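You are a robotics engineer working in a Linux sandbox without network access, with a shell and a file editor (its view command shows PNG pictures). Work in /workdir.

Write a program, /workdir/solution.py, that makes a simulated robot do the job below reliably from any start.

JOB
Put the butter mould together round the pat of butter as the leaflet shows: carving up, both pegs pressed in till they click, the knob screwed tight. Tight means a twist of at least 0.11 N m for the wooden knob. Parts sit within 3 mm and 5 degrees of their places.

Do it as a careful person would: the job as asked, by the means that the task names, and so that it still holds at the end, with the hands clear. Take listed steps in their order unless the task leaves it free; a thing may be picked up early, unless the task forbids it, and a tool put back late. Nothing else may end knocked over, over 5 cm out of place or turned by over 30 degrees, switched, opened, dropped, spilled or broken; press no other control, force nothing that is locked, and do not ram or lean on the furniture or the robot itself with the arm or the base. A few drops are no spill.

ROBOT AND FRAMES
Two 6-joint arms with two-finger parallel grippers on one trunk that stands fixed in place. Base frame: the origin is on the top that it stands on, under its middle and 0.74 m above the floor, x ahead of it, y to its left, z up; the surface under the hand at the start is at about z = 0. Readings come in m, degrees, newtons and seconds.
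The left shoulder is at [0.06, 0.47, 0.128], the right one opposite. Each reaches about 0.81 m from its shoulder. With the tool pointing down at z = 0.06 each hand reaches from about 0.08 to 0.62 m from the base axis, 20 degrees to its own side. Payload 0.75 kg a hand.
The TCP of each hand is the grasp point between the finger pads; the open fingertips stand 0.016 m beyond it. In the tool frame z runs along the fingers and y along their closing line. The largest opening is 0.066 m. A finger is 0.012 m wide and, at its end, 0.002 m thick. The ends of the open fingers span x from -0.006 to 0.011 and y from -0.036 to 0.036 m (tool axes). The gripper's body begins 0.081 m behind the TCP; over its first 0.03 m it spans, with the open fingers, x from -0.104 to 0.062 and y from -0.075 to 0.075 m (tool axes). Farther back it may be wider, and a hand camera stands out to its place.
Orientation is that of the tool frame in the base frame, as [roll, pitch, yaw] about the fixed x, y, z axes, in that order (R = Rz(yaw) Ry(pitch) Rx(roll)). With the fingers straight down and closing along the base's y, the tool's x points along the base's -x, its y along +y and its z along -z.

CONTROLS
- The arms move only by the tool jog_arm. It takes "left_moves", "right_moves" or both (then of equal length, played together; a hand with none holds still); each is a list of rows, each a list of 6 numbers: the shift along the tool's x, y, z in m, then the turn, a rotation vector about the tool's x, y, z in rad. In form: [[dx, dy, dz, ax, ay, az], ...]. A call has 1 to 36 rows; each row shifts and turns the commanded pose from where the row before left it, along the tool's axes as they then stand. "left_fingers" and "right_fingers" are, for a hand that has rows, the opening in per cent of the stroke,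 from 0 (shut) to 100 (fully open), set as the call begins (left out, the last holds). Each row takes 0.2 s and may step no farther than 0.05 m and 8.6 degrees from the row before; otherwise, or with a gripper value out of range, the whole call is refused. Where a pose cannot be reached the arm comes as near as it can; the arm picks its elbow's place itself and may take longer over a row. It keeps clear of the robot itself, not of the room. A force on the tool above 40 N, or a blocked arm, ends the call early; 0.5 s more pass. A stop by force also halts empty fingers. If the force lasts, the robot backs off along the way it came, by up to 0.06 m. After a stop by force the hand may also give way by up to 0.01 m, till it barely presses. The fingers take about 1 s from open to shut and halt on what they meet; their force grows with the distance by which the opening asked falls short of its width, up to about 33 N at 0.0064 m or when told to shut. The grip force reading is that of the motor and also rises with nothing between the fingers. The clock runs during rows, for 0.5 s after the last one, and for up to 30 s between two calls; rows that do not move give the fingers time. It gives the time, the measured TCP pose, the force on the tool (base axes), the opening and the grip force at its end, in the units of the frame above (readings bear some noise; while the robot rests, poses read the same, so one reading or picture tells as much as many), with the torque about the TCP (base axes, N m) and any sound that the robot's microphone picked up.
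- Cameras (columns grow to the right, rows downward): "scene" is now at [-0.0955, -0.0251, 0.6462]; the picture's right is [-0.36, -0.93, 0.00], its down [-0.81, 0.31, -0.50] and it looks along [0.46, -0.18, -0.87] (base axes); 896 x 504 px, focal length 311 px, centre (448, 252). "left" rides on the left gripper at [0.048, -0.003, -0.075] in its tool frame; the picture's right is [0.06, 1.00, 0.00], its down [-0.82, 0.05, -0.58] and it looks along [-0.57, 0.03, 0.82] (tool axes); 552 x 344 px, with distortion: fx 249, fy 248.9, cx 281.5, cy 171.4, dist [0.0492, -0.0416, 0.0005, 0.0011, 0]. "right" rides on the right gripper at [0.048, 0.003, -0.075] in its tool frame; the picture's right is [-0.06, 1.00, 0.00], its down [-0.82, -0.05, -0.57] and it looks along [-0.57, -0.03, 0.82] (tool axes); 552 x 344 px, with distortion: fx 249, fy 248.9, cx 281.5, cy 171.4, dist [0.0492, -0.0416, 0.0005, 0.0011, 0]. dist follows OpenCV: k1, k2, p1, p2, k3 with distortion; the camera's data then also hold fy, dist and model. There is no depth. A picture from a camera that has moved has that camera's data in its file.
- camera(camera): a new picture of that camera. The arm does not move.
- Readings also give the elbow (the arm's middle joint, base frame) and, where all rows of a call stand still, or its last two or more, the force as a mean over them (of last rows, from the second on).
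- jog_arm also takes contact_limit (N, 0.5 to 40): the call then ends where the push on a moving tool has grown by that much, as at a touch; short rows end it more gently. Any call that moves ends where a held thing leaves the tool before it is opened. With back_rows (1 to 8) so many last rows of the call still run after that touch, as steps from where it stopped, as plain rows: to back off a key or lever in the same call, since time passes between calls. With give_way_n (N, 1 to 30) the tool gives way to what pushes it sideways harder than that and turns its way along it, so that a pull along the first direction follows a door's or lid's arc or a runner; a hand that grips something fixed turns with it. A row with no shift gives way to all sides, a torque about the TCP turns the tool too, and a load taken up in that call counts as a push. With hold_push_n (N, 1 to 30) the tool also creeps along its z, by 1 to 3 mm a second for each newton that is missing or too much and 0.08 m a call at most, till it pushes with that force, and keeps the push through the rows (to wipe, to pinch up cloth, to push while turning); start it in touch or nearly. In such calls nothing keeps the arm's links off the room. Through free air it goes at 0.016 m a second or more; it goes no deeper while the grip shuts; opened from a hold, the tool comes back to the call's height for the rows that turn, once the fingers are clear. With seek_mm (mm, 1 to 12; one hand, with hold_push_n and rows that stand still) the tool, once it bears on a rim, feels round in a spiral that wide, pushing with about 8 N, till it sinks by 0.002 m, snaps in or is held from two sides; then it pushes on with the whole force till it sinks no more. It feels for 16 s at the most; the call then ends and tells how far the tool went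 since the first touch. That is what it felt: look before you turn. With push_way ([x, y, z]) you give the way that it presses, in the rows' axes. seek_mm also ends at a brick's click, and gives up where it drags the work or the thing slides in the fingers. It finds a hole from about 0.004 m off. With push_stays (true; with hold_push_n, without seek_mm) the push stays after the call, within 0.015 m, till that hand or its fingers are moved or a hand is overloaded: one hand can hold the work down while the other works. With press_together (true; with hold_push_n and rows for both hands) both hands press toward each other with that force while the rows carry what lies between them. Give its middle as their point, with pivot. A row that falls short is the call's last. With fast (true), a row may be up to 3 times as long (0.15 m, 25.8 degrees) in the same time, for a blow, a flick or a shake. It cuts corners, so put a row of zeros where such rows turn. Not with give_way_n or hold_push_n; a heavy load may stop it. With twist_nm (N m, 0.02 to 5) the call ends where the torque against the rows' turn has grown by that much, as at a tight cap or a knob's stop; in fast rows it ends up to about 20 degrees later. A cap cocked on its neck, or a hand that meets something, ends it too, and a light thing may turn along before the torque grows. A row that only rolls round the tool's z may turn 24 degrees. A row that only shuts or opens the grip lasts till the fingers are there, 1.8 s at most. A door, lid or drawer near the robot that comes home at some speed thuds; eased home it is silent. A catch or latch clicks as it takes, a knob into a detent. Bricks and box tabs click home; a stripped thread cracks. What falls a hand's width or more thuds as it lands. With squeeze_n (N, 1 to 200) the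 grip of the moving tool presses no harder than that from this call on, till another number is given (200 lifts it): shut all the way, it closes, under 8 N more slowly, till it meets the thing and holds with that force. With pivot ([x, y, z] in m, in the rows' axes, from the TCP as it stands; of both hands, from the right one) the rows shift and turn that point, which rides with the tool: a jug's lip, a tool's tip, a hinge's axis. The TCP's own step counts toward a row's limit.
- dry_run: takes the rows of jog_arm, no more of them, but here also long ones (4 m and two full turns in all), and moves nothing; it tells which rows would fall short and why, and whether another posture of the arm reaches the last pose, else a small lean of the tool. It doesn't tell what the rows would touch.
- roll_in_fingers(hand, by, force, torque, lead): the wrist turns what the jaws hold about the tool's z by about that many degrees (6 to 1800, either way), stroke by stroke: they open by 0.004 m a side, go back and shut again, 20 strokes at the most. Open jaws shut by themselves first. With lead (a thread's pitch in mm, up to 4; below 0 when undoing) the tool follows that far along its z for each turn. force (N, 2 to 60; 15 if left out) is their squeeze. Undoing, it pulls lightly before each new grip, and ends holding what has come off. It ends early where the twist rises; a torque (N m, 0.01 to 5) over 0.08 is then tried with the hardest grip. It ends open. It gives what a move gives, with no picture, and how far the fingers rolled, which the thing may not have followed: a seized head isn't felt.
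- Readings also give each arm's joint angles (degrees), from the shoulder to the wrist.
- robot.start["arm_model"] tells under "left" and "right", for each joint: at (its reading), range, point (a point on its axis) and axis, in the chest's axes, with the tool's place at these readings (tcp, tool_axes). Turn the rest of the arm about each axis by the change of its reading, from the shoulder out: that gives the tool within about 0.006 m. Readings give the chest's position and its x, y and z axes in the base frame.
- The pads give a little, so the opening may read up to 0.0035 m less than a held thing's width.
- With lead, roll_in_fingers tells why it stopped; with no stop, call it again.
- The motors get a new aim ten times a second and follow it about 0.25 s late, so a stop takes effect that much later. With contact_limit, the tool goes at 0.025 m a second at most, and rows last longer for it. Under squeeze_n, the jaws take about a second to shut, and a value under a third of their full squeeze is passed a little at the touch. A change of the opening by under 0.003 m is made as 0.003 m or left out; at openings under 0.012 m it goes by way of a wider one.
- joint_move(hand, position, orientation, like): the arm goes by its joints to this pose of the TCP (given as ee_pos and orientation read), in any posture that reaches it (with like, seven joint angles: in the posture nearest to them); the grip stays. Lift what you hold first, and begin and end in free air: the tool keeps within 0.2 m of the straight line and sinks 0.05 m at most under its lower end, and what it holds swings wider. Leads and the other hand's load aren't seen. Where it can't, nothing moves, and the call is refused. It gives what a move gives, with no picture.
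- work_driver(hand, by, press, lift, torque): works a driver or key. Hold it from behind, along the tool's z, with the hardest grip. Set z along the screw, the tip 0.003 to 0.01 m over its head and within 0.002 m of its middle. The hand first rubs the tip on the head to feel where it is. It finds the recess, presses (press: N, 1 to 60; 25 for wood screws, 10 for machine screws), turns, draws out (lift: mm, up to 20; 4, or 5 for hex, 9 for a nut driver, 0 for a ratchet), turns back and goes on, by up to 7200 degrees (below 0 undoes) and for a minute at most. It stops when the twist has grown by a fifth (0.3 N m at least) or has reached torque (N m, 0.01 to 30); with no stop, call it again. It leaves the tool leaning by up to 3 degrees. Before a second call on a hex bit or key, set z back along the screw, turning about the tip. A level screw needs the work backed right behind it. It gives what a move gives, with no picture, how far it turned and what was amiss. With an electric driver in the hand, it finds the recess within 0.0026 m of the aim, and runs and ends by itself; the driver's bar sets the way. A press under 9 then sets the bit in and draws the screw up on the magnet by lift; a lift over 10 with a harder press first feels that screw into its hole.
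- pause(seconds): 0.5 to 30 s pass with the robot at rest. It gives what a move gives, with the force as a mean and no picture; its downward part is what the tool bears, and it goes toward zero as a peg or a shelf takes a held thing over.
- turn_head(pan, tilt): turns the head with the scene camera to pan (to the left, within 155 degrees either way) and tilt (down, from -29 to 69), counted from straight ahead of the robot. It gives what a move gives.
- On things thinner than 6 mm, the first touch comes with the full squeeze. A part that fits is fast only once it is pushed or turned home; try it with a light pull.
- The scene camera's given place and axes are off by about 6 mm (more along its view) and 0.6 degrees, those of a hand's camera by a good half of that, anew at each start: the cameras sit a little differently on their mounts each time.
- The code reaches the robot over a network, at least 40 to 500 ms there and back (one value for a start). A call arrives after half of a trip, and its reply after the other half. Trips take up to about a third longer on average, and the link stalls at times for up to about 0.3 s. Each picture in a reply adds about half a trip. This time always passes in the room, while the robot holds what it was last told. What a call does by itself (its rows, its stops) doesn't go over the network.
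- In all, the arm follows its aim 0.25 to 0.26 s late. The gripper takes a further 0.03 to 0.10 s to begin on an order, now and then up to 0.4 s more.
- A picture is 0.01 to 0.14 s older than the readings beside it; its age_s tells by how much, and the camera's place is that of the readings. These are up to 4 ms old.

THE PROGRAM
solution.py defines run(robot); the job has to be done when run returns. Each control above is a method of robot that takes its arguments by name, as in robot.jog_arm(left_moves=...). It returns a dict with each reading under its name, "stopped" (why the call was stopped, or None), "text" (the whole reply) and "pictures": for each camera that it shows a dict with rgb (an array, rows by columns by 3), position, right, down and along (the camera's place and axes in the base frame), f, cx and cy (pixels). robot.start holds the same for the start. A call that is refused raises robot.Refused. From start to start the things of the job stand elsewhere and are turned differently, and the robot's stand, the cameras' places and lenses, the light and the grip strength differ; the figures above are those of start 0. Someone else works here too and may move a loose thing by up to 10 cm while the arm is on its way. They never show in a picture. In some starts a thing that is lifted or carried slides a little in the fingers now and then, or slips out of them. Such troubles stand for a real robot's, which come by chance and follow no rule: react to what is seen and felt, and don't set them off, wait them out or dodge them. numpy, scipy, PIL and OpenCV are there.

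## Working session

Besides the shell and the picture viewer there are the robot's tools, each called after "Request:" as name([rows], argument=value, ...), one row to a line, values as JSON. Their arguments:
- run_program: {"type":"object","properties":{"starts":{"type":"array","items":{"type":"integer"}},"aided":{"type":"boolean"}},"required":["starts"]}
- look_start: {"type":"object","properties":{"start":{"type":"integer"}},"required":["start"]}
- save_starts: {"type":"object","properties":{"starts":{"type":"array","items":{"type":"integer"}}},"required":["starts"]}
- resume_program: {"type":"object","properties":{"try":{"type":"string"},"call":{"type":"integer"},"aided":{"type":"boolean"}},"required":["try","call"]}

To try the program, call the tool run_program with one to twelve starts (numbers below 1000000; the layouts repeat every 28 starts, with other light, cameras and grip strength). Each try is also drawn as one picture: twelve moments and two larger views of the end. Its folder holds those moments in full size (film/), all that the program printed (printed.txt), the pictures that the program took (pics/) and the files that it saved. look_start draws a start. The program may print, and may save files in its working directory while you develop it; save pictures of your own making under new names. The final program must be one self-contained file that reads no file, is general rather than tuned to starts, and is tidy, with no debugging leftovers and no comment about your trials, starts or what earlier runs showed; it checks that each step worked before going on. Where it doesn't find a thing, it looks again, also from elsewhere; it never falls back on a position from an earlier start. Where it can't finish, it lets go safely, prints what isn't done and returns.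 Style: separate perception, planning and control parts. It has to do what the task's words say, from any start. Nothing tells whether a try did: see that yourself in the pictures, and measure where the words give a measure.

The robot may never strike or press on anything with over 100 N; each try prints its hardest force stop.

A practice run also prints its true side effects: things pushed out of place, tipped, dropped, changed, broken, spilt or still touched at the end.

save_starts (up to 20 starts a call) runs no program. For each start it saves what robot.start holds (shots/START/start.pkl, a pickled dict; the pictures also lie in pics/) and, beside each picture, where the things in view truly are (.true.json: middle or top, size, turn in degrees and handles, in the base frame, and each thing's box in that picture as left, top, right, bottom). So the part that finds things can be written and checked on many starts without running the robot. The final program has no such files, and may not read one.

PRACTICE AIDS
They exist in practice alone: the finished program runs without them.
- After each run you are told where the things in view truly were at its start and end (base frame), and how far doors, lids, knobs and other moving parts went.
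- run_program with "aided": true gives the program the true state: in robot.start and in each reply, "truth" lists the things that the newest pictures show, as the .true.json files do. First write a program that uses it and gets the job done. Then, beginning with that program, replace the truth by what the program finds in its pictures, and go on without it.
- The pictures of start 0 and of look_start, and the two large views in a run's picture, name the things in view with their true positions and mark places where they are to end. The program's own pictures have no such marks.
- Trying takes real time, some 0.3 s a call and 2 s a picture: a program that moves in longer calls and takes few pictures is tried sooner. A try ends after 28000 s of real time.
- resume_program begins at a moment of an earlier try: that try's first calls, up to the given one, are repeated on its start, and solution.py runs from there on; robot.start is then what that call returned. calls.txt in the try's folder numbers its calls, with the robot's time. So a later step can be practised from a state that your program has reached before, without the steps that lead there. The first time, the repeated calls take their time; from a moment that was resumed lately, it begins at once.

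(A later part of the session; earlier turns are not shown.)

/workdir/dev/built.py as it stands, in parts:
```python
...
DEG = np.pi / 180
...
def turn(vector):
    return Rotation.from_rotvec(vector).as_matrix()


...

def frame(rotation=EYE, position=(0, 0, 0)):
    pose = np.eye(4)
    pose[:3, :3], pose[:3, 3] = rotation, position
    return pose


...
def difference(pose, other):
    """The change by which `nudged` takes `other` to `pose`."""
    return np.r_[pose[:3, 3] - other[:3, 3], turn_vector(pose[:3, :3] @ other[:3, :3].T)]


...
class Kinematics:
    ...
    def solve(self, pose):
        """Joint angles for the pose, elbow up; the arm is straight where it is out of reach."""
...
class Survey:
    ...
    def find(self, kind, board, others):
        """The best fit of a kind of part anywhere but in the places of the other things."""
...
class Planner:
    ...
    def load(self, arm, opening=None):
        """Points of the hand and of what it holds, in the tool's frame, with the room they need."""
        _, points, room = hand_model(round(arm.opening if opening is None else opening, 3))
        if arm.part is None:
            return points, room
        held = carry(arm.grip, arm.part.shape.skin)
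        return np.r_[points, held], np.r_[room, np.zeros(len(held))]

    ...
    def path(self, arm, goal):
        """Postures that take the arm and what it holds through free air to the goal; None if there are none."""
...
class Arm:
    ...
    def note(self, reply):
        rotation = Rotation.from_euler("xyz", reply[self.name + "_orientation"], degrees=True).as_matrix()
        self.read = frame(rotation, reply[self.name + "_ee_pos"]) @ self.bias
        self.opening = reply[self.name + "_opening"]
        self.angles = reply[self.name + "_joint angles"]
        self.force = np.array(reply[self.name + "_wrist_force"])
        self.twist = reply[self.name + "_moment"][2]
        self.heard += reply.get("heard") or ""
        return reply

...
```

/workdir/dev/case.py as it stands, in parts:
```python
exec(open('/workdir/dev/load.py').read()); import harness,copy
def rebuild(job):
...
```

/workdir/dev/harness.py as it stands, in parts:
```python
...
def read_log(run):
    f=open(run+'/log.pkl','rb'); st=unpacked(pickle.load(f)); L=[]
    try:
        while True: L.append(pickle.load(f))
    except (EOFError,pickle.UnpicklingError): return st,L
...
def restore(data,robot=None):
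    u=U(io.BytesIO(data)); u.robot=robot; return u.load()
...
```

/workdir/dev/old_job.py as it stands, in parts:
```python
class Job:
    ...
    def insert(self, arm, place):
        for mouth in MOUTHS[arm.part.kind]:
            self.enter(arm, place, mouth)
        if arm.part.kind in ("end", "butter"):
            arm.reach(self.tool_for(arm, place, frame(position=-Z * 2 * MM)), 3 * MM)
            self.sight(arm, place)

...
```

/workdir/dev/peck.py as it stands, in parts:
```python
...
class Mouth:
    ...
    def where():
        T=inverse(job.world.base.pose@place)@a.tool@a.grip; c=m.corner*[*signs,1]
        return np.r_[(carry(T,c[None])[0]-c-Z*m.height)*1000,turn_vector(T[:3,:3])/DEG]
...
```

```bash
cd /workdir; sed -n 115,190p src/a_geometry.py; cat > /tmp/t9.py <<'E'
import sys,glob,pickle; sys.path.insert(0,'/workdir/dev')
import harness,numpy as np
st=None
for run in sorted(glob.glob('runs/05[2-9]*')):
    try: st,L=harness.read_log(run)
    except Exception as e: continue
    prev=st; mx=np.zeros(7); mn=np.zeros(7)
    for n,name,kw,r,_ in L:
        if name=='joint_move':
            k=kw['hand']+'_joint angles'
            if k in prev and np.abs(np.array(r[k])-prev[k]).max()>6: print(run,n,prev[k],'->',r[k])
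        if 'left_joint angles' in r:
            prev=r
            for h in ('left','right'): mx=np.maximum(mx,r[h+'_joint angles']); mn=np.minimum(mn,r[h+'_joint angles'])
    if mx[6]>170 or mn[6]<-170 or mn[5]<0: print('   ',run,mn,mx)
print([j['range'] for j in st['arm_model']['left']['joints']] if 'joints' in st['arm_model']['left'] else st['arm_model']['left'])
E
python /tmp/t9.py
```

```text
def box_points(bounds, step):
    """Points that cover the faces of a box."""
    axes = [np.linspace(low, high, 1 + int(np.ceil((high - low) / step))) for low, high in bounds.T]
    points = np.array(list(itertools.product(*axes)))
    return points[(np.isclose(points, bounds[0]) | np.isclose(points, bounds[1])).any(1)]


def behind(points, eye, boxes):
    """Which points the boxes hide from the eye."""
    ray = eye - points
    ray[np.abs(ray) < 1e-12] = 1e-12
    first = (boxes[:, 0] + 0.05 * MM - points[:, None]) / ray[:, None]
    second = (boxes[:, 1] - 0.05 * MM - points[:, None]) / ray[:, None]
    enter, leave = np.minimum(first, second).max(2), np.maximum(first, second).min(2)
    return ((leave > np.maximum(enter, 0)) & (enter < 1)).any(1)


class Kinematics:
    """One arm's chain of six joints; the angles carry the right arm's signs."""

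    UPPER_ARM = np.array([0.05955, 0, 0.3])
    FOREARM, HAND = 0.3, 0.1998
    BEND = np.arctan2(UPPER_ARM[0], UPPER_ARM[2])
    LOW = np.array([-100, -100, 22, -150, 8, -170]) * DEG
    HIGH = np.array([100, 68, 170, 150, 123, 170]) * DEG

    def __init__(self, shoulder):
        self.shoulder = np.array(shoulder, float)

    @staticmethod
    def about_z(angle):
        c, s = np.cos(angle), np.sin(angle)
        return np.array([[c, -s, 0], [s, c, 0], [0, 0, 1]])

    @staticmethod
    def about_y(angle):
        c, s = np.cos(angle), np.sin(angle)
        return np.array([[c, 0, s], [0, 1, 0], [-s, 0, c]])

    def chain(self, q):
        """The elbow's place, the wrist's place and the tool's pose."""
        upper = self.about_z(q[0]) @ self.about_y(q[1])
        fore = upper @ self.about_y(q[2])
        tool = fore @ self.about_z(q[3]) @ self.about_y(q[4]) @ self.about_z(q[5])
        elbow = self.shoulder + upper @ self.UPPER_ARM
        wrist = elbow + fore[:, 2] * self.FOREARM
        return elbow, wrist, frame(tool, wrist + tool[:, 2] * self.HAND)

    def forward(self, q):
        return self.chain(q)[2]

    def solve(self, pose):
        """Joint angles for the pose, elbow up; the arm is straight where it is out of reach."""
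        wrist = pose[:3, 3] - pose[:3, 2] * self.HAND - self.shoulder
        upper, fore = np.linalg.norm(self.UPPER_ARM), self.FOREARM
        bend = np.arccos(np.clip((wrist @ wrist - upper ** 2 - fore ** 2) / (2 * upper * fore), -1, 1))
        waist = np.arctan2(wrist[1], wrist[0])
        shoulder = (np.arctan2(np.hypot(wrist[0], wrist[1]), wrist[2]) - self.BEND
                    - np.arctan2(fore * np.sin(bend), upper + fore * np.cos(bend)))
        elbow = bend + self.BEND
        rest = (self.about_z(waist) @ self.about_y(shoulder + elbow)).T @ pose[:3, :3]
        return np.array([waist, shoulder, elbow, np.arctan2(rest[1, 2], rest[0, 2]),
                         np.arccos(np.clip(rest[2, 2], -1, 1)), np.arctan2(rest[2, 1], -rest[2, 0])])

    def levers(self, q):
        """How far the tool sinks for each radian that a joint turns."""
        height = self.forward(q)[2, 3]
        return np.array([height - self.forward(q + 1e-4 * step)[2, 3] for step in np.eye(6)]) / 1e-4

    def within_limits(self, q):
        return bool(np.all(q > self.LOW) and np.all(q < self.HIGH))

    runs/052_start101 [  -8.4  -43.6    0.     0.  -135.2    0.  -168.1] [ 98.7  59.2   0.  146.8  82.8 110.9 170.9]
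runs/054_start112 212 [91.1, -6.0, 0.0, 111.4, -57.5, 70.4, 175.2] -> [91.2, 0.6, 0.0, 121.6, 114.7, -61.6, 12.8]
runs/054_start112 216 [53.0, 16.1, 0.0, 74.7, 170.8, -90.1, -175.2] -> [25.6, 32.1, 0.0, 59.1, 24.8, 95.8, -121.7]
runs/054_start112 328 [-17.1, -5.3, 0.0, 111.5, 52.6, 68.7, -174.9] -> [-18.0, 1.2, 0.0, 121.9, -118.1, -60.6, -15.1]
runs/054_start112 332 [20.4, 16.6, 0.0, 73.5, -175.3, -90.8, 174.7] -> [46.5, 30.0, 0.0, 61.6, -28.4, 94.4, 119.4]
runs/054_start112 367 [-17.1, -5.5, 0.0, 111.6, 52.6, 68.7, -174.9] -> [-18.0, 1.0, 0.0, 121.4, -118.4, -60.5, -14.8]
runs/054_start112 371 [20.3, 16.6, 0.0, 73.4, -175.3, -91.0, 174.7] -> [46.5, 29.6, 0.0, 62.1, -28.1, 93.8, 119.1]
runs/054_start112 674 [8.9, 6.0, 0.0, 111.9, 59.5, 59.0, -174.9] -> [8.9, 7.1, 0.0, 114.1, -117.2, -57.3, -11.3]
runs/054_start112 678 [0.6, -19.2, 0.0, 105.2, -175.1, -95.1, -168.5] -> [1.4, -22.1, 0.0, 104.7, -3.1, 98.6, -3.3]
    runs/054_start112 [ -18.   -44.     0.     0.  -175.4  -95.1 -175.2] [ 91.2  58.4   0.  145.4 170.8 107.7 175.2]
runs/054_start113 832 [-7.7, -5.7, 0.0, 121.6, 63.9, 64.9, -175.2] -> [-7.5, -1.5, 0.0, 125.3, -112.0, -61.3, -11.1]
runs/054_start113 836 [43.2, -25.3, 0.0, 123.4, -174.2, -60.7, 163.8] -> [74.9, -13.4, 0.0, 129.3, -44.7, 62.3, 71.2]
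    runs/054_start113 [  -7.7  -53.6    0.     0.  -174.4  -72.1 -175.2] [ 98.3  43.4   0.  154.5 111.7 117.1 163.8]
runs/054_start114 71 [85.4, -7.7, 0.0, 132.9, -86.2, 20.7, 164.9] -> [85.9, -2.0, 0.0, 135.9, 69.8, -23.1, 18.2]
runs/054_start114 96 [4.8, -20.3, 0.0, 104.7, 175.3, -95.5, 173.0] -> [-0.2, -21.8, 0.0, 103.8, 1.7, 98.6, -0.3]
runs/054_start114 216 [81.1, -1.6, 0.0, 117.6, -60.4, 64.4, -175.0] -> [0.5, -7.5, 0.0, 124.1, 49.0, 62.1, -68.6]
    runs/054_start114 [ -58.4  -49.5    0.     0.   -91.6  -95.5 -175. ] [ 99.8  44.    0.  145.9 175.3 119.6 175. ]
runs/054_start117 182 [86.3, -8.0, 0.0, 115.5, -57.9, 70.9, 175.2] -> [88.0, -0.7, 0.0, 125.1, 112.1, -62.2, 17.7]
runs/054_start117 186 [48.4, 12.3, 0.0, 81.7, 168.8, -89.5, -174.2] -> [21.2, 25.4, 0.0, 70.7, 22.4, 91.5, -121.7]
runs/054_start117 212 [-17.2, -13.4, 0.0, 120.3, 53.4, 76.8, -173.1] -> [-17.8, -6.3, 0.0, 130.9, -119.5, -67.0, -13.9]
runs/054_start117 216 [25.2, -25.8, 0.0, 137.9, -173.1, -69.6, 119.5] -> [76.8, -17.5, 0.0, 134.4, -49.3, 68.1, 75.7]
runs/054_start117 938 [-35.9, -16.4, 0.0, 122.2, 51.3, 81.3, 175.2] -> [-37.1, -9.3, 0.0, 133.9, 57.8, 70.7, 164.4]
runs/054_start117 942 [-35.0, 4.7, 0.0, 111.5, 39.8, 89.8, 136.3] -> [67.1, -20.5, 0.0, 136.5, -47.7, 72.3, 78.4]
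    runs/054_start117 [ -41.7  -25.8    0.     0.  -175.3  -89.5 -174.2] [ 95.3  52.    0.  140.3 168.8 109.6 175.2]
runs/054_start118 127 [-5.0, 5.5, 0.0, 110.3, 52.0, 85.0, 133.7] -> [92.0, -19.7, 0.0, 133.9, -40.8, 68.1, 75.8]
    runs/054_start118 [ -34.8  -37.2    0.     0.   -87.     0.  -157.8] [ 98.4  47.2   0.  150.3 115.1 106.1 174.8]
    runs/054_start119 [ -60.2  -51.7    0.     0.   -98.3    0.  -175.1] [ 89.9  56.    0.  151.9  97.  114.  171.5]
runs/054_start120 111 [97.5, 2.5, 0.0, 116.4, -67.3, 61.9, 156.8] -> [98.1, 10.1, 0.0, 119.8, 106.9, -57.9, 13.2]
runs/054_start120 129 [3.2, -20.4, 0.0, 104.9, 173.8, -95.2, 175.2] -> [0.6, -21.6, 0.0, 104.6, -3.4, 96.5, 2.1]
runs/054_start120 168 [85.4, -5.9, 0.0, 118.3, -63.2, 66.2, -174.7] -> [0.7, -8.4, 0.0, 125.8, 43.7, 61.4, -67.4]
runs/054_start120 717 [83.2, 2.1, 0.0, 113.3, -62.2, 56.6, 106.9] -> [89.1, 7.8, 0.0, 114.0, 110.2, -54.9, 11.2]
runs/054_start120 720 [49.8, -1.6, 0.0, 105.1, 173.5, -65.5, -133.1] -> [19.6, 0.2, 0.0, 114.9, 44.6, 57.0, -61.7]
    runs/054_start120 [ -40.3  -37.2    0.     0.   -97.5  -95.2 -174.7] [ 98.4  53.9   0.  149.2 173.8 103.7 175.8]
runs/054_start121 156 [-17.6, -6.5, 0.0, 112.3, 56.8, 67.0, -175.6] -> [-18.3, 0.3, 0.0, 123.0, -113.2, -58.2, -16.6]
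runs/054_start121 160 [19.5, 13.8, 0.0, 79.0, -170.7, -86.5, 174.4] -> [45.6, 27.1, 0.0, 67.8, -24.4, 89.6, 120.0]
runs/054_start121 791 [-27.9, 1.8, 0.0, 108.7, 39.7, 94.7, 134.4] -> [89.8, -28.9, 0.0, 141.0, -37.8, 84.3, 87.4]
    runs/054_start121 [ -44.1  -28.9    0.     0.  -170.7  -86.5 -175.6] [ 97.1  48.6   0.  148.5  89.8 106.8 174.9]
runs/054_start122 1035 [0.8, -32.3, 0.0, 111.2, 1.8, 101.4, 7.1] -> [-0.7, -22.1, 0.0, 104.7, 1.8, 98.7, -1.9]
    runs/054_start122 [ -41.1  -57.1    0.     0.   -97.4    0.  -175.3] [ 99.1  58.5   0.  151.9 134.3 113.9 146.6]
    runs/054_start123 [ -36.7  -40.9    0.     0.  -138.6    0.  -168.5] [ 99.6  52.3   0.  152.1  92.8 106.5 175. ]
    runs/055_start115 [  -2.2  -33.2    0.     0.   -95.5    0.  -171.7] [ 97.7  52.6   0.  147.4 100.5 108.7 149.4]
    runs/056_start112 [   0.   -21.9    0.     0.   -50.2    0.  -175.5] [ 83.5  45.3   0.  112.3  86.1 107.7 152.9]
    runs/057_start114 [ -57.1  -30.1    0.     0.   -78.7    0.  -153.6] [ 96.6  47.5   0.  152.9  69.2 108.5 175.5]
    runs/058_start140 [  -7.5  -27.3    0.     0.  -141.4    0.  -175.1] [ 89.2  55.9   0.  145.2  98.1 110.4 160.7]
runs/058_start142 70 [86.3, -7.8, 0.0, 134.3, -88.7, 22.1, 175.5] -> [86.1, -3.1, 0.0, 137.2, 69.4, -23.2, 19.0]
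runs/058_start142 96 [5.1, -21.3, 0.0, 104.9, 175.4, -95.9, 174.8] -> [-0.3, -22.0, 0.0, 104.1, 1.6, 98.3, -0.5]
    runs/058_start142 [  -0.7  -22.7    0.     0.  -138.7  -95.9 -145.2] [ 96.4  47.2   0.  146.2 175.4 105.4 175.5]
    runs/058_start143 [  -2.3  -32.7    0.     0.  -100.4    0.  -171.1] [ 88.6  52.4   0.  147.7 104.9 109.  149. ]
    runs/058_start144 [  -3.   -34.4    0.     0.  -137.     0.  -170.8] [ 89.3  55.3   0.  148.5 101.2 107.6 158.4]
runs/058_start146 73 [75.8, -15.1, 0.0, 135.3, -62.5, 13.9, 21.1] -> [83.1, -8.8, 0.0, 144.1, 69.9, -21.6, 19.7]
runs/058_start146 107 [6.1, -21.8, 0.0, 106.9, 175.3, -92.0, 170.6] -> [-1.0, -22.7, 0.0, 105.0, 3.2, 96.3, -0.6]
    runs/058_start146 [  -2.2  -36.9    0.     0.   -92.7  -92.  -143.2] [ 93.1  46.6   0.  150.3 175.3 103.7 175.7]
    runs/058_start147 [  -0.7  -39.4    0.     0.  -142.8    0.  -148.3] [ 89.4  59.1   0.  148.   96.6 107.1 172.1]
    runs/058_start149 [  -1.9  -26.1    0.     0.  -130.4    0.  -173.6] [ 89.   55.9   0.  148.9  90.4 111.  146.7]
runs/058_start150 736 [1.2, -32.7, 0.0, 111.5, 1.6, 101.3, 7.0] -> [-0.5, -22.4, 0.0, 105.0, 1.6, 98.6, -1.8]
    runs/058_start150 [  -1.5  -32.7    0.     0.   -98.8    0.  -175.3] [ 87.4  58.4   0.  144.  133.  108.7 136.2]
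runs/058_start151 721 [0.3, -36.5, 0.0, 114.0, -1.6, 103.4, 11.7] -> [0.1, -21.8, 0.0, 104.2, -1.7, 99.5, 1.0]
    runs/058_start151 [  -0.2  -39.7    0.     0.  -133.     0.  -175.3] [ 98.9  52.3   0.  151.7  97.  105.4 162.8]
runs/059_start152 771 [3.3, -6.8, 0.0, 90.3, -2.8, 100.3, -13.2] -> [0.8, -20.8, 0.0, 103.4, -2.1, 100.2, -5.8]
    runs/059_start152 [  -0.1  -38.8    0.     0.  -111.7    0.  -134.6] [ 95.7  57.3   0.  151.5  97.9 115.2 172.7]
    runs/059_start155 [  -0.6  -42.6    0.     0.  -143.1    0.  -170.6] [ 98.5  51.7   0.  149.   88.1 111.3 149.4]
    runs/059_start156 [  -0.7  -28.1    0.     0.  -140.6    0.  -170. ] [ 98.   51.5   0.  144.  101.3 103.6 171.8]
    runs/059_start157 [  -1.8  -42.3    0.     0.  -137.7    0.  -149.3] [ 88.   64.7   0.  147.7 139.6 118.2 172. ]
runs/059_start158 567 [86.6, -5.4, 0.0, 111.4, -57.6, 67.1, 175.5] -> [87.1, 1.5, 0.0, 121.6, 113.0, -58.3, 14.1]
runs/059_start158 571 [49.7, 16.4, 0.0, 74.2, 170.2, -88.0, -175.2] -> [23.3, 30.2, 0.0, 61.6, 24.2, 91.9, -121.5]
    runs/059_start158 [  -0.1  -27.5    0.     0.  -146.6  -88.  -175.2] [ 94.4  51.2   0.  152.5 170.2 110.5 175.5]
    runs/059_start160 [  -6.8  -34.4    0.     0.   -56.9    0.  -164.2] [ 91.8  56.8   0.  150.6 129.2 109.8 171.3]
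runs/059_start162 213 [63.2, -4.7, 0.0, 111.0, -55.0, 69.3, 175.5] -> [64.5, 1.9, 0.0, 121.5, 115.2, -60.7, 14.6]
runs/059_start162 216 [25.0, -9.3, 0.0, 112.5, 175.3, -71.0, -122.1] -> [-11.4, -7.8, 0.0, 123.0, 48.8, 62.2, -63.1]
    runs/059_start162 [ -11.4  -35.1    0.     0.  -100.1  -71.  -171.6] [ 93.4  49.8   0.  154.  175.3 106.7 175.5]
    runs/059_start163 [ -10.7  -42.7    0.     0.  -129.9    0.  -175.1] [ 89.9  51.4   0.  153.1  91.8 106.8 142.6]
{'at': [53.83, 26.08, 0.0, 53.3, 0.0, 101.58, 53.42], 'range': [[-175.0, 175.0], [-104.0, 70.0], [0.0, 0.0], [2.0, 178.0], [-175.0, 175.0], [-105.0, 126.0], [-175.0, 175.0]], 'point': [[0.06, 0.47, -0.048], [0.06, 0.47, 0.0], [0.06, 0.47, 0.0], [0.1694, 0.3204, 0.2433], [0.2854, 0.1617, 0.2802], [0.3434, 0.0823, 0.2986], [0.3424, 0.0837, 0.1939]], 'axis': [[0.0, 0.0, -1.0], [0.8073, 0.5902, 0.0], [0.0, 0.0, 0.0], [0.8073, 0.5902, 0.0], [-0.5801, 0.7934, -0.1843], [0.8073, 0.5902, 0.0001], [0.0098, -0.0135, 0.9999]], 'slides': [False, False, False, False, False, False, False], 'tcp': [0.3416, 0.085, 0.0989], 'tool_axes': [[-0.9999, 0.0062, 0.0091], [0.0063, 0.9999, 0.0134], [-0.009, 0.0135, -0.9999]]}
```

```bash
cd /workdir; cat > /tmp/t10.py <<'E'
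exec(open('/workdir/dev/load.py').read())
import harness,built,re
run,a0,a1=sys.argv[1],int(sys.argv[2]),int(sys.argv[3]); step=int(sys.argv[4]) if len(sys.argv)>4 else 4
st,L=harness.read_log('runs/'+run)
L={k:(name,kw,r,snap) for k,name,kw,r,snap in L}
k0=max(k for k in range(a0) if k in L and L[k][3] is not None)
for n in range(k0,a1+1):
    name,kw,r,snap=L[n]
    if snap is not None: job=harness.restore(snap)
    if name=='jog_arm':
        a=job.arms['right_moves' in kw]; T=a.command.copy(); res=[]
        for row in kw[a.name+'_moves']:
            T=T@frame(turn(row[3:]),row[:3]); res.append(a.kinematics.solve(T@a.bias)/DEG)
        a.command=T; a.note(r)
        if n>=a0:
            print(n,a.name,len(res),{k:v for k,v in kw.items() if 'moves' not in k},r['stopped'],'err',a.calibration.terms[:6]/DEG)
            if step<99: print(np.array(res[::step]+res[-1:]).round())
            print('   cmd',res[-1].round(),'reached',a.kinematics.solve(a.read).__truediv__(DEG).round(),r[a.name+'_joint angles'],difference(a.read,T)/S)
            t=r['text']; print('   ',t[:t.find('clock')][:300].strip())
    if name=='joint_move':
        a=job.arms[kw['hand']=='right']
        a.note(r); a.command=frame(Rotation.from_euler('xyz',kw['orientation'],degrees=True).as_matrix(),kw['position'])
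        if n>=a0: print(n,'joint_move',r[a.name+'_joint angles'])
E
python /tmp/t10.py 059_start158 565 567
```

```text
565 left 36 {'left_fingers': 100.0} None err [ 0.98 -0.6   0.69 -1.06  0.58  1.15]
[[ -10.   -8.  120.  -46.   61.   64.]
 [ -13.  -11.  111.  -38.   71.   45.]
 [ -25.  -10.  111.  -22.   70.    9.]
 [ -38.   -9.  111.   -5.   69.  -31.]
 [ -52.   -8.  111.   14.   69.  -72.]
 [ -66.   -7.  111.   31.   68. -112.]
 [ -78.   -6.  111.   47.   67. -149.]
 [ -87.   -5.  112.   59.   67.  177.]
 [ -87.   -5.  113.   60.   65.  141.]
 [ -87.   -4.  115.   61.   65.  115.]]
   cmd [-87.  -4. 115.  61.  65. 115.] reached [ -87.   -5.  111.   58.   67. -175.] [86.6, -5.4, 0.0, 111.4, -57.8, 67.1, 175.3] [  2.71   3.7   21.9   52.44 -12.25 -36.34]
    
566 left 15 {'left_fingers': 100.0} None err [ 0.98 -0.6   0.69 -1.06  0.58  1.15]
[[-87.  -4. 115.  61.  64. 106.]
 [-87.  -3. 117.  62.  63. 136.]
 [-87.  -2. 118.  64.  62. 166.]
 [-87.   2. 122.  67.  59. 166.]
 [-87.   1. 121.  67.  59. 166.]]
   cmd [-87.   1. 121.  67.  59. 166.] reached [ -87.   -5.  111.   58.   67. -175.] [86.6, -5.4, 0.0, 111.4, -57.6, 67.1, 175.5] [ 2.14  4.5  83.32  1.33  0.86  0.86]
    
567 joint_move [87.1, 1.5, 0.0, 121.6, 113.0, -58.3, 14.1]
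```

```bash
cd /workdir; python /tmp/t10.py 058_start146 71 73 3;  python /tmp/t10.py 058_start142 68 70 3; python /tmp/t10.py 058_start151 706 721 99; python /tmp/t10.py 059_start152 760 771 99
```

```text
71 right 36 {'right_fingers': 100.0} None err [ 0.92  0.44 -0.71 -2.74  1.65  0.67]
[[   1.  -23.  105.    2.   95.    2.]
 [  17.  -24.  108.   -5.   83.   24.]
 [  40.  -25.  112.  -15.   67.   56.]
 [  59.  -26.  116.  -24.   53.   82.]
 [  75.  -26.  119.  -31.   42.  104.]
 [  83.  -24.  128.  -43.   29.  126.]
 [  83.  -18.  138.  -70.   21.  164.]
 [  83.  -18.  138.  -73.   21. -168.]
 [  83.  -17.  139.  -77.   20. -140.]
 [  84.  -16.  140.  -80.   20. -112.]
 [  83.  -16.  140.  -83.   20.  -85.]
 [  83.  -15.  141.  -86.   20.  -57.]
 [  83.  -14.  141.  -88.   20.  -38.]]
   cmd [ 83. -14. 141. -88.  20. -38.] reached [ 83. -18. 138. -68.  20. 176.] [82.9, -18.2, 0.0, 137.8, -67.9, 20.3, 175.7] [ -0.51   0.39  30.06 -51.65 -86.73  71.34]
    
72 right 22 {'right_fingers': 100.0} None err [ 0.92  0.44 -0.71 -2.74  1.65  0.67]
[[  83.  -14.  141.  -89.   20.  -46.]
 [  83.  -14.  142.  -91.   20.  -68.]
 [  83.  -13.  142.  -92.   20.  -91.]
 [  83.  -13.  142.  -94.   20. -113.]
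 [  83.  -12.  142.  -96.   20. -135.]
 [  83.  -12.  143.  -99.   21. -156.]
 [  83.   -9.  144. -107.   22. -164.]
 [  83.   -9.  144. -110.   22. -160.]
 [  83.   -9.  144. -110.   22. -160.]]
   cmd [  83.   -9.  144. -110.   22. -160.] reached [ 76. -15. 135. -62.  14.  21.] [75.8, -15.1, 0.0, 135.3, -62.5, 13.9, 21.1] [ 24.8    9.75  57.84 -52.05 -86.54  72.42]
    
73 joint_move [83.1, -8.8, 0.0, 144.1, 69.9, -21.6, 19.7]
68 joint_move [65.8, 31.6, 0.0, 74.0, 0.2, 79.4, -26.3]
69 right 24 {'right_fingers': 100.0} None err [ 0.36 -0.13  0.4  -1.18 -0.57  0.35]
[[   1.  -21.  104.    0.   97.    2.]
 [  15.  -21.  107.   -7.   87.   22.]
 [  36.  -20.  112.  -19.   69.   54.]
 [  55.  -19.  116.  -29.   55.   81.]
 [  70.  -18.  119.  -37.   43.  104.]
 [  83.  -18.  122.  -44.   32.  124.]
 [  86.  -11.  133.  -78.   22.  164.]
 [  86.   -3.  138. -111.   24. -161.]
 [  86.   -3.  137. -111.   24. -161.]]
   cmd [  86.   -3.  137. -111.   24. -161.] reached [ 86.  -8. 134. -88.  22. 175.] [86.3, -7.8, 0.0, 134.3, -88.7, 22.1, 175.5] [-1.55 -2.11 27.64 -1.73  0.54 -0.26]
    
70 joint_move [86.1, -3.1, 0.0, 137.2, 69.4, -23.2, 19.0]
706 right 1 {'right_fingers': 62.121212121212125} None err [-0.24 -0.34  0.3   1.89 -1.14 -0.79]
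   cmd [  65.   19.   82.   -2.   79. -155.] reached [  65.   20.   83.   -2.   79. -155.] [64.5, 20.0, 0.0, 82.7, -2.2, 78.8, -154.9] [-1.17 -1.39 -8.25 -1.05  0.63 -0.11]
    
707 right 6 {} None err [-0.24 -0.34  0.3   1.89 -1.14 -0.79]
   cmd [ 64.  19.  82.  -2.  79. 174.] reached [  64.   20.   83.   -2.   79. -175.] [64.3, 20.0, 0.0, 82.7, -2.2, 78.9, -175.2] [ -2.59  -1.97  -9.73  -1.14   0.3  -11.11]
    
708 right 1 {'squeeze_n': 22, 'right_fingers': 0.0} None err [-0.24 -0.34  0.3   1.89 -1.14 -0.79]
   cmd [ 64.  19.  82.  -2.  79. 174.] reached [  65.   20.   83.   -2.   79. -175.] [64.4, 19.9, 0.0, 82.7, -2.2, 78.8, -175.1] [ -3.09  -1.27  -9.63  -1.05   0.26 -11.01]
    
709 right 1 {} None err [-0.24 -0.34  0.3   1.89 -1.14 -0.79]
   cmd [ 64.  19.  82.  -2.  79. 180.] reached [  65.   20.   83.   -2.   79. -170.] [64.5, 19.9, 0.0, 82.7, -2.2, 78.8, -170.6] [-3.43 -0.43 -9.43 -0.99  0.24 -9.25]
    
710 right 1 {} None err [-0.24 -0.34  0.3   1.89 -1.14 -0.79]
   cmd [  64.   19.   82.   -2.   79. -174.] reached [  65.   20.   82.   -2.   79. -165.] [64.5, 19.9, 0.0, 82.7, -2.3, 78.7, -164.7] [-3.24 -0.38 -9.43 -1.03  0.26 -9.25]
    
711 right 1 {} None err [-0.24 -0.34  0.3   1.89 -1.14 -0.79]
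   cmd [  64.   19.   82.   -2.   79. -168.] reached [  65.   20.   82.   -2.   79. -158.] [64.5, 19.9, 0.0, 82.7, -2.3, 78.9, -158.5] [-3.13 -0.63 -9.33 -1.08  0.28 -9.36]
    
712 right 4 {} None err [-0.24 -0.34  0.3   1.89 -1.14 -0.79]
   cmd [  65.   19.   82.   -2.   79. -158.] reached [  65.   20.   82.   -3.   79. -149.] [64.7, 19.9, 0.0, 82.6, -2.6, 78.9, -149.4] [-1.16 -1.01 -8.07 -0.93 -0.   -9.01]
    
713 right 1 {'right_fingers': 57.57575757575757} None err [-0.24 -0.34  0.3   1.89 -1.14 -0.79]
   cmd [  65.   19.   82.   -2.   79. -158.] reached [  65.   20.   82.   -3.   79. -149.] [64.7, 19.9, 0.0, 82.6, -2.6, 78.9, -149.5] [-1.16 -1.01 -7.97 -0.93 -0.   -8.91]
    
714 right 11 {} None err [-0.24 -0.34  0.3   1.89 -1.14 -0.79]
   cmd [  65.   18.   77.   -3.   85. -149.] reached [  65.   19.   77.   -3.   86. -138.] [65.0, 19.1, 0.0, 77.5, -2.9, 85.4, -138.4] [ -2.22  -0.65 -10.88  -1.26   0.25 -10.91]
    
719 right 10 {} None err [-0.24 -0.34  0.3   1.89 -1.14 -0.79]
   cmd [  65.   18.   71.   -3.   92. -138.] reached [  65.   19.   71.   -3.   92. -127.] [65.3, 19.1, 0.0, 71.3, -3.0, 92.1, -127.6] [ -0.87   0.5  -11.16  -1.19   0.09 -10.8 ]
    
720 right 36 {} None err [-0.24 -0.34  0.3   1.89 -1.14 -0.79]
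   cmd [  0. -22. 103.  -2.  99.   1.] reached [  0. -37. 114.  -2. 104.  12.] [0.3, -36.5, 0.0, 114.0, -1.6, 103.4, 11.7] [-79.96  -0.22  -3.28  -0.02   0.02 -11.1 ]
    
721 joint_move [0.1, -21.8, 0.0, 104.2, -1.7, 99.5, 1.0]
760 left 1 {} None err [ 0.72 -0.71  0.19 -1.96 -2.45 -5.33]
   cmd [ -64.   19.   83.    3.   79. -180.] reached [ -64.   19.   84.    3.   79. -170.] [63.5, 19.3, 0.0, 83.7, -3.2, 79.4, 170.2] [ 0.67  2.37 -7.79  1.41  1.14 -9.55]
    
761 left 1 {} None err [ 0.72 -0.71  0.19 -1.96 -2.45 -5.33]
   cmd [ -64.   19.   83.    3.   79. -174.] reached [ -64.   19.   84.    3.   79. -165.] [63.6, 19.3, 0.0, 83.7, -3.2, 79.2, 164.9] [ 0.85  1.74 -7.89  1.24  1.08 -8.85]
    
762 left 1 {} None err [ 0.72 -0.71  0.19 -1.96 -2.45 -5.33]
   cmd [ -64.   19.   83.    3.   79. -168.] reached [ -64.   19.   84.    3.   79. -159.] [63.6, 19.3, 0.0, 83.7, -3.2, 79.2, 158.9] [ 0.57  1.77 -7.8   1.29  1.05 -8.85]
    
763 left 4 {} None err [ 0.72 -0.71  0.19 -1.96 -2.45 -5.33]
   cmd [ -64.   18.   83.    3.   79. -159.] reached [ -63.   19.   84.    3.   79. -150.] [63.4, 19.3, 0.0, 83.7, -2.8, 79.1, 149.8] [-1.43  0.53 -9.4   1.09  1.28 -8.91]
    
764 left 1 {'left_fingers': 57.57575757575757} None err [ 0.72 -0.71  0.19 -1.96 -2.45 -5.33]
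   cmd [ -64.   18.   83.    3.   79. -159.] reached [ -63.   19.   84.    3.   79. -148.] [63.4, 19.3, 0.0, 83.7, -2.8, 79.1, 148.2] [ -1.23   0.72  -9.4    1.21   1.37 -10.41]
    
765 left 10 {} None err [ 0.72 -0.71  0.19 -1.96 -2.45 -5.33]
   cmd [ -63.   17.   78.    3.   85. -148.] reached [ -63.   18.   78.    3.   86. -137.] [63.3, 18.4, 0.0, 78.5, -2.7, 85.7, 137.2] [ -0.17   0.61 -10.1    1.77   1.4  -10.71]
    
769 left 10 {} None err [ 0.72 -0.71  0.19 -1.96 -2.45 -5.33]
   cmd [ -63.   17.   72.    3.   92. -137.] reached [ -63.   19.   72.    3.   93. -126.] [63.2, 18.4, 0.0, 72.0, -2.6, 92.4, 126.4] [  1.64  -1.09 -10.33   1.64   1.38 -10.64]
    
770 left 19 {} None err [ 0.72 -0.71  0.19 -1.96 -2.45 -5.33]
   cmd [ -1. -22. 103.   2. 101.   5.] reached [ -3.  -7.  90.   3. 100.  13.] [3.3, -6.8, 0.0, 90.3, -2.8, 100.3, -13.2] [ 73.4  -12.97  -4.47   0.3    1.85 -10.53]
    
771 joint_move [0.8, -20.8, 0.0, 103.4, -2.1, 100.2, -5.8]
```

```bash
cd /workdir; cat > /tmp/t11.py <<'E'
import sys,glob,pickle,re,collections; sys.path.insert(0,'/workdir/dev')
import harness,numpy as np
st,L=harness.read_log('runs/058_start151')
for n,name,kw,r,_ in L:
    if n in(706,707): print(r['text'][:700],'\n',[k for k in r],'\n')
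c=collections.Counter()
for run in sorted(glob.glob('runs/05[89]*')):
    st,L=harness.read_log(run)
    for n,name,kw,r,_ in L:
        if name in('jog_arm','joint_move'):
            for line in r['text'].splitlines():
                if not re.match(r'(left_|right_|clock|chest|head)',line): c[name+': '+re.sub(r'-?[\d.]+','#',line)[:200]]+=1
for k,v in c.most_common(30): print(v,k)
E
python /tmp/t11.py
```

```text
clock: 1473.7
left_ee_pos: [0.3014, 0.4743, 0.2712]
left_orientation: [178.6, -1.0, -178.5]
left_wrist_force: [-0.7, 0.8, -0.4]
left_mean force: [-1.01, 0.03, -0.57]
left_moment: [0.01, -0.05, 0.02]
left_opening: 0.066
left_grasp_force: 0.1
left_joint angles: [0.1, -21.0, 0.0, 103.0, -1.4, 99.1, 1.4]
left_elbow: [0.008, 0.4699, 0.429]
right_ee_pos: [0.2587, -0.0707, 0.1244]
right_orientation: [177.4, 0.4, 39.9]
right_wrist_force: [-1.0, -2.3, -2.1]
right_mean force: [-0.94, -1.63, -1.41]
right_moment: [0.26, -0.05, -0.02]
right_opening: 0.0406
right_grasp_force: 0.1
right_joint angles: [64.5, 20.0, 0.0, 82.7, -2.2, 78.8, -154.9]
right_elbow: [0.1279, -0.327, 0.3899]
right joints allow a turn 
 ['stopped', 'text', 'clock', 'left_ee_pos', 'left_orientation', 'left_wrist_force', 'left_mean force', 'left_moment', 'left_opening', 'left_grasp_force', 'left_joint angles', 'left_elbow', 'right_ee_pos', 'right_orientation', 'right_wrist_force', 'right_mean force', 'right_moment', 'right_opening', 'right_grasp_force', 'right_joint angles', 'right_elbow', "right joints allow a turn about the tool's z of", 'chest position', 'chest axes', 'head pan, tilt', 'pictures'] 

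clock: 1475.1
left_ee_pos: [0.3014, 0.4744, 0.2712]
left_orientation: [178.6, -1.0, -178.5]
left_wrist_force: [-1.5, 0.7, -0.4]
left_moment: [-0.01, -0.04, -0.03]
left_opening: 0.066
left_grasp_force: 0.1
left_joint angles: [0.1, -21.0, 0.0, 103.0, -1.4, 99.1, 1.4]
left_elbow: [0.008, 0.4699, 0.429]
right_ee_pos: [0.2598, -0.0716, 0.1245]
right_orientation: [177.7, 1.4, 59.9]
right_wrist_force: [-1.8, -4.3, -2.4]
right_moment: [0.25, -0.01, -0.05]
right_opening: 0.0406
right_grasp_force: 0.1
right_joint angles: [64.3, 20.0, 0.0, 82.7, -2.2, 78.9, -175.2]
right_elbow: [0.129, -0.327, 0.39]
right hand out of reach, approached as far as the arm can: row 3 (row 3: joint 6 at its end (1 is at the 
 ['stopped', 'text', 'clock', 'left_ee_pos', 'left_orientation', 'left_wrist_force', 'left_moment', 'left_opening', 'left_grasp_force', 'left_joint angles', 'left_elbow', 'right_ee_pos', 'right_orientation', 'right_wrist_force', 'right_moment', 'right_opening', 'right_grasp_force', 'right_joint angles', 'right_elbow', 'right hand out of reach, approached as far as the arm can', "right joints allow a turn about the tool's z of", 'chest position', 'chest axes', 'head pan, tilt', 'pictures'] 

6009 jog_arm: right joints allow a turn about the tool's z of: [#, #]
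3701 jog_arm: left joints allow a turn about the tool's z of: [#, #]
48 jog_arm: heard: snap
18 jog_arm: stopped in row # (right hand): the torque grew by the amount asked; the commanded pose is now the measured one
9 jog_arm: right hand out of reach, approached as far as the arm can: row # (row #: joint # at its end (# is at the shoulder); short by # m and # degrees)
6 jog_arm: stopped in row # (left hand): the torque grew by the amount asked; the commanded pose is now the measured one
5 jog_arm: left hand out of reach, approached as far as the arm can: row # (row #: joint # at its end (# is at the shoulder); short by # m and # degrees)
2 jog_arm: stopped in row # (left hand): the held thing left the tool; the commanded pose is now the measured one
1 jog_arm: right hand out of reach, approached as far as the arm can: row # (row #: joint #, # at its end (# is at the shoulder); short by # m and # degrees)
1 jog_arm: heard: thud
1 jog_arm: stopped in row # (right hand): the held thing left the tool; the commanded pose is now the measured one
```

```bash
cd /workdir; cat > /tmp/t12.py <<'E'
import sys,glob,pickle,re,collections; sys.path.insert(0,'/workdir/dev')
import harness,numpy as np
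c=collections.Counter(); where=collections.defaultdict(list)
for run in sorted(glob.glob('runs/05[0-9]*')):
    try: st,L=harness.read_log(run)
    except Exception: continue
    for n,name,kw,r,_ in L:
        if name in('jog_arm','joint_move'):
            for line in r['text'].splitlines():
                if not re.match(r'(left_|right_|clock|chest|head|heard)',line) and 'joints allow' not in line:
                    k=name+': '+re.sub(r'-?[\d.]+','#',line).replace('left','X').replace('right','X')[:220]; c[k]+=1; where[k].append(f'{run[5:]}:{n}')
for k,v in c.most_common(30): print(v,k,where[k][-16:] if 'reach' in k else '')
E
python /tmp/t12.py
```

```text
124 jog_arm: stops so far: #, the hardest at # N 
58 jog_arm: X hand out of reach, approached as far as the arm can: row # (row #: joint # at its end (# is at the shoulder); short by # m and # degrees) ['054_start122:968', '054_start122:1021', '058_start142:69', '058_start146:71', '058_start146:106', '058_start150:668', '058_start150:721', '058_start151:654', '058_start151:707', '059_start152:705', '059_start152:758', '059_start158:565', '059_start158:566', '059_start158:570', '059_start162:212', '059_start162:215']
51 jog_arm: stopped in row # (X hand): the torque grew by the amount asked; the commanded pose is now the measured one 
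23 joint_move: stops so far: #, the hardest at # N 
10 jog_arm: stopped in row # (X hand): the held thing X the tool; the commanded pose is now the measured one 
10 jog_arm: X hand out of reach, approached as far as the arm can: row # (row #: joint #, # at its end (# is at the shoulder); short by # m and # degrees) ['050_start50:92', '050_start50:128', '051_start58:91', '054_start112:330', '054_start112:331', '054_start112:369', '054_start112:370', '054_start114:95', '054_start120:128', '058_start142:95']
8 jog_arm: the X forearm leant on something, up to # N 
1 jog_arm: X hand out of reach, approached as far as the arm can: row # (row #: the arm would meet the robot's body; short by # m and # degrees) ['054_start116:200']
```

```bash
cd /workdir; cat > /tmp/t13.py <<'E'
import sys,glob,pickle,re,collections; sys.path.insert(0,'/workdir/dev')
import harness,numpy as np
for run in sorted(glob.glob('runs/05[0-9]*')):
    try: st,L=harness.read_log(run)
    except Exception: continue
    seen=set()
    for n,name,kw,r,_ in L:
        for line in r.get('text','').splitlines():
            if ('leant' in line or 'stops so far' in line) and line not in seen:
                seen.add(line); print(run,n,line,r['left_joint angles'],r['right_joint angles'])
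E
python /tmp/t13.py; grep -n "\.fingers(\|\.press(\|\.jog(\|\.angles\|\.anchor(" src/*.py
```

```text
runs/054_start116 200 the left forearm leant on something, up to 6 N [92.1, 67.9, 0.0, 30.9, -69.1, 110.3, -22.0] [59.5, 27.2, 0.0, 73.7, 0.7, 77.2, -29.6]
runs/054_start116 203 the left forearm leant on something, up to 7 N [92.1, 68.2, 0.0, 30.3, -69.3, 110.5, -22.0] [59.6, 25.8, 0.0, 68.2, 0.6, 83.5, -29.6]
runs/054_start116 204 the left forearm leant on something, up to 9 N [92.3, 69.2, 0.0, 25.8, -69.6, 113.0, -24.3] [59.6, 25.8, 0.0, 68.2, 0.6, 83.5, -29.6]
runs/054_start116 208 the left forearm leant on something, up to 10 N [92.4, 69.0, 0.0, 26.3, -69.4, 114.6, -23.6] [59.7, 25.3, 0.0, 61.6, 0.5, 90.0, -29.6]
runs/054_start116 209 the left forearm leant on something, up to 8 N [92.4, 68.9, 0.0, 26.4, -69.4, 114.6, -23.6] [59.7, 25.3, 0.0, 61.6, 0.5, 90.0, -29.6]
runs/054_start116 221 the left forearm leant on something, up to 5 N [92.2, 69.2, 0.0, 26.5, -68.6, 121.0, -22.9] [59.7, 25.1, 0.0, 61.6, 0.4, 90.0, -29.5]
runs/057_start114 1030 stops so far: 1, the hardest at 50 N [0.6, -21.8, 0.0, 104.1, -2.3, 98.4, -0.6] [-0.1, -21.8, 0.0, 103.6, 1.1, 98.6, -0.5]
src/g_arm.py:36:        self.angles = reply[self.name + "_joint angles"]
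src/g_arm.py:90:                self.anchor()
src/g_arm.py:103:                                            orientation=orientation.tolist(), like=list(self.angles)))
src/g_arm.py:107:                return self.anchor()
src/g_arm.py:122:        reply = self.jog(poses + [poses[-1], self.led(postures[-1], 0)], **options)
src/g_arm.py:138:        self.anchor(self.command)
src/g_arm.py:164:        return self.jog([self.led(q, 0, force) for force in forces])
src/g_arm.py:169:        stopped = self.jog([self.led(q, np.eye(6)[5], push) for q in postures], **options)["stopped"]
src/g_arm.py:175:        return self.jog([self.command], opening, **options)
src/h_job.py:28:            arm.anchor()
src/h_job.py:71:        arm.fingers(0, squeeze_n=BUTTER_SQUEEZE if part.kind == "butter" else squeeze)
src/h_job.py:76:            arm.fingers(grasp.opening)
src/h_job.py:95:        arm.fingers(FULL_OPENING if part.kind == "butter" else arm.taken.release)
src/h_job.py:257:            arm.fingers(0)
src/h_job.py:261:                arm.press(shifted(head, Z * 3.5 * MM), [force - 4.5, force - 3, force - 1.5, force][2 * (force > 9):])
src/h_job.py:321:            arm.fingers(grasp.width + 9 * MM)
```

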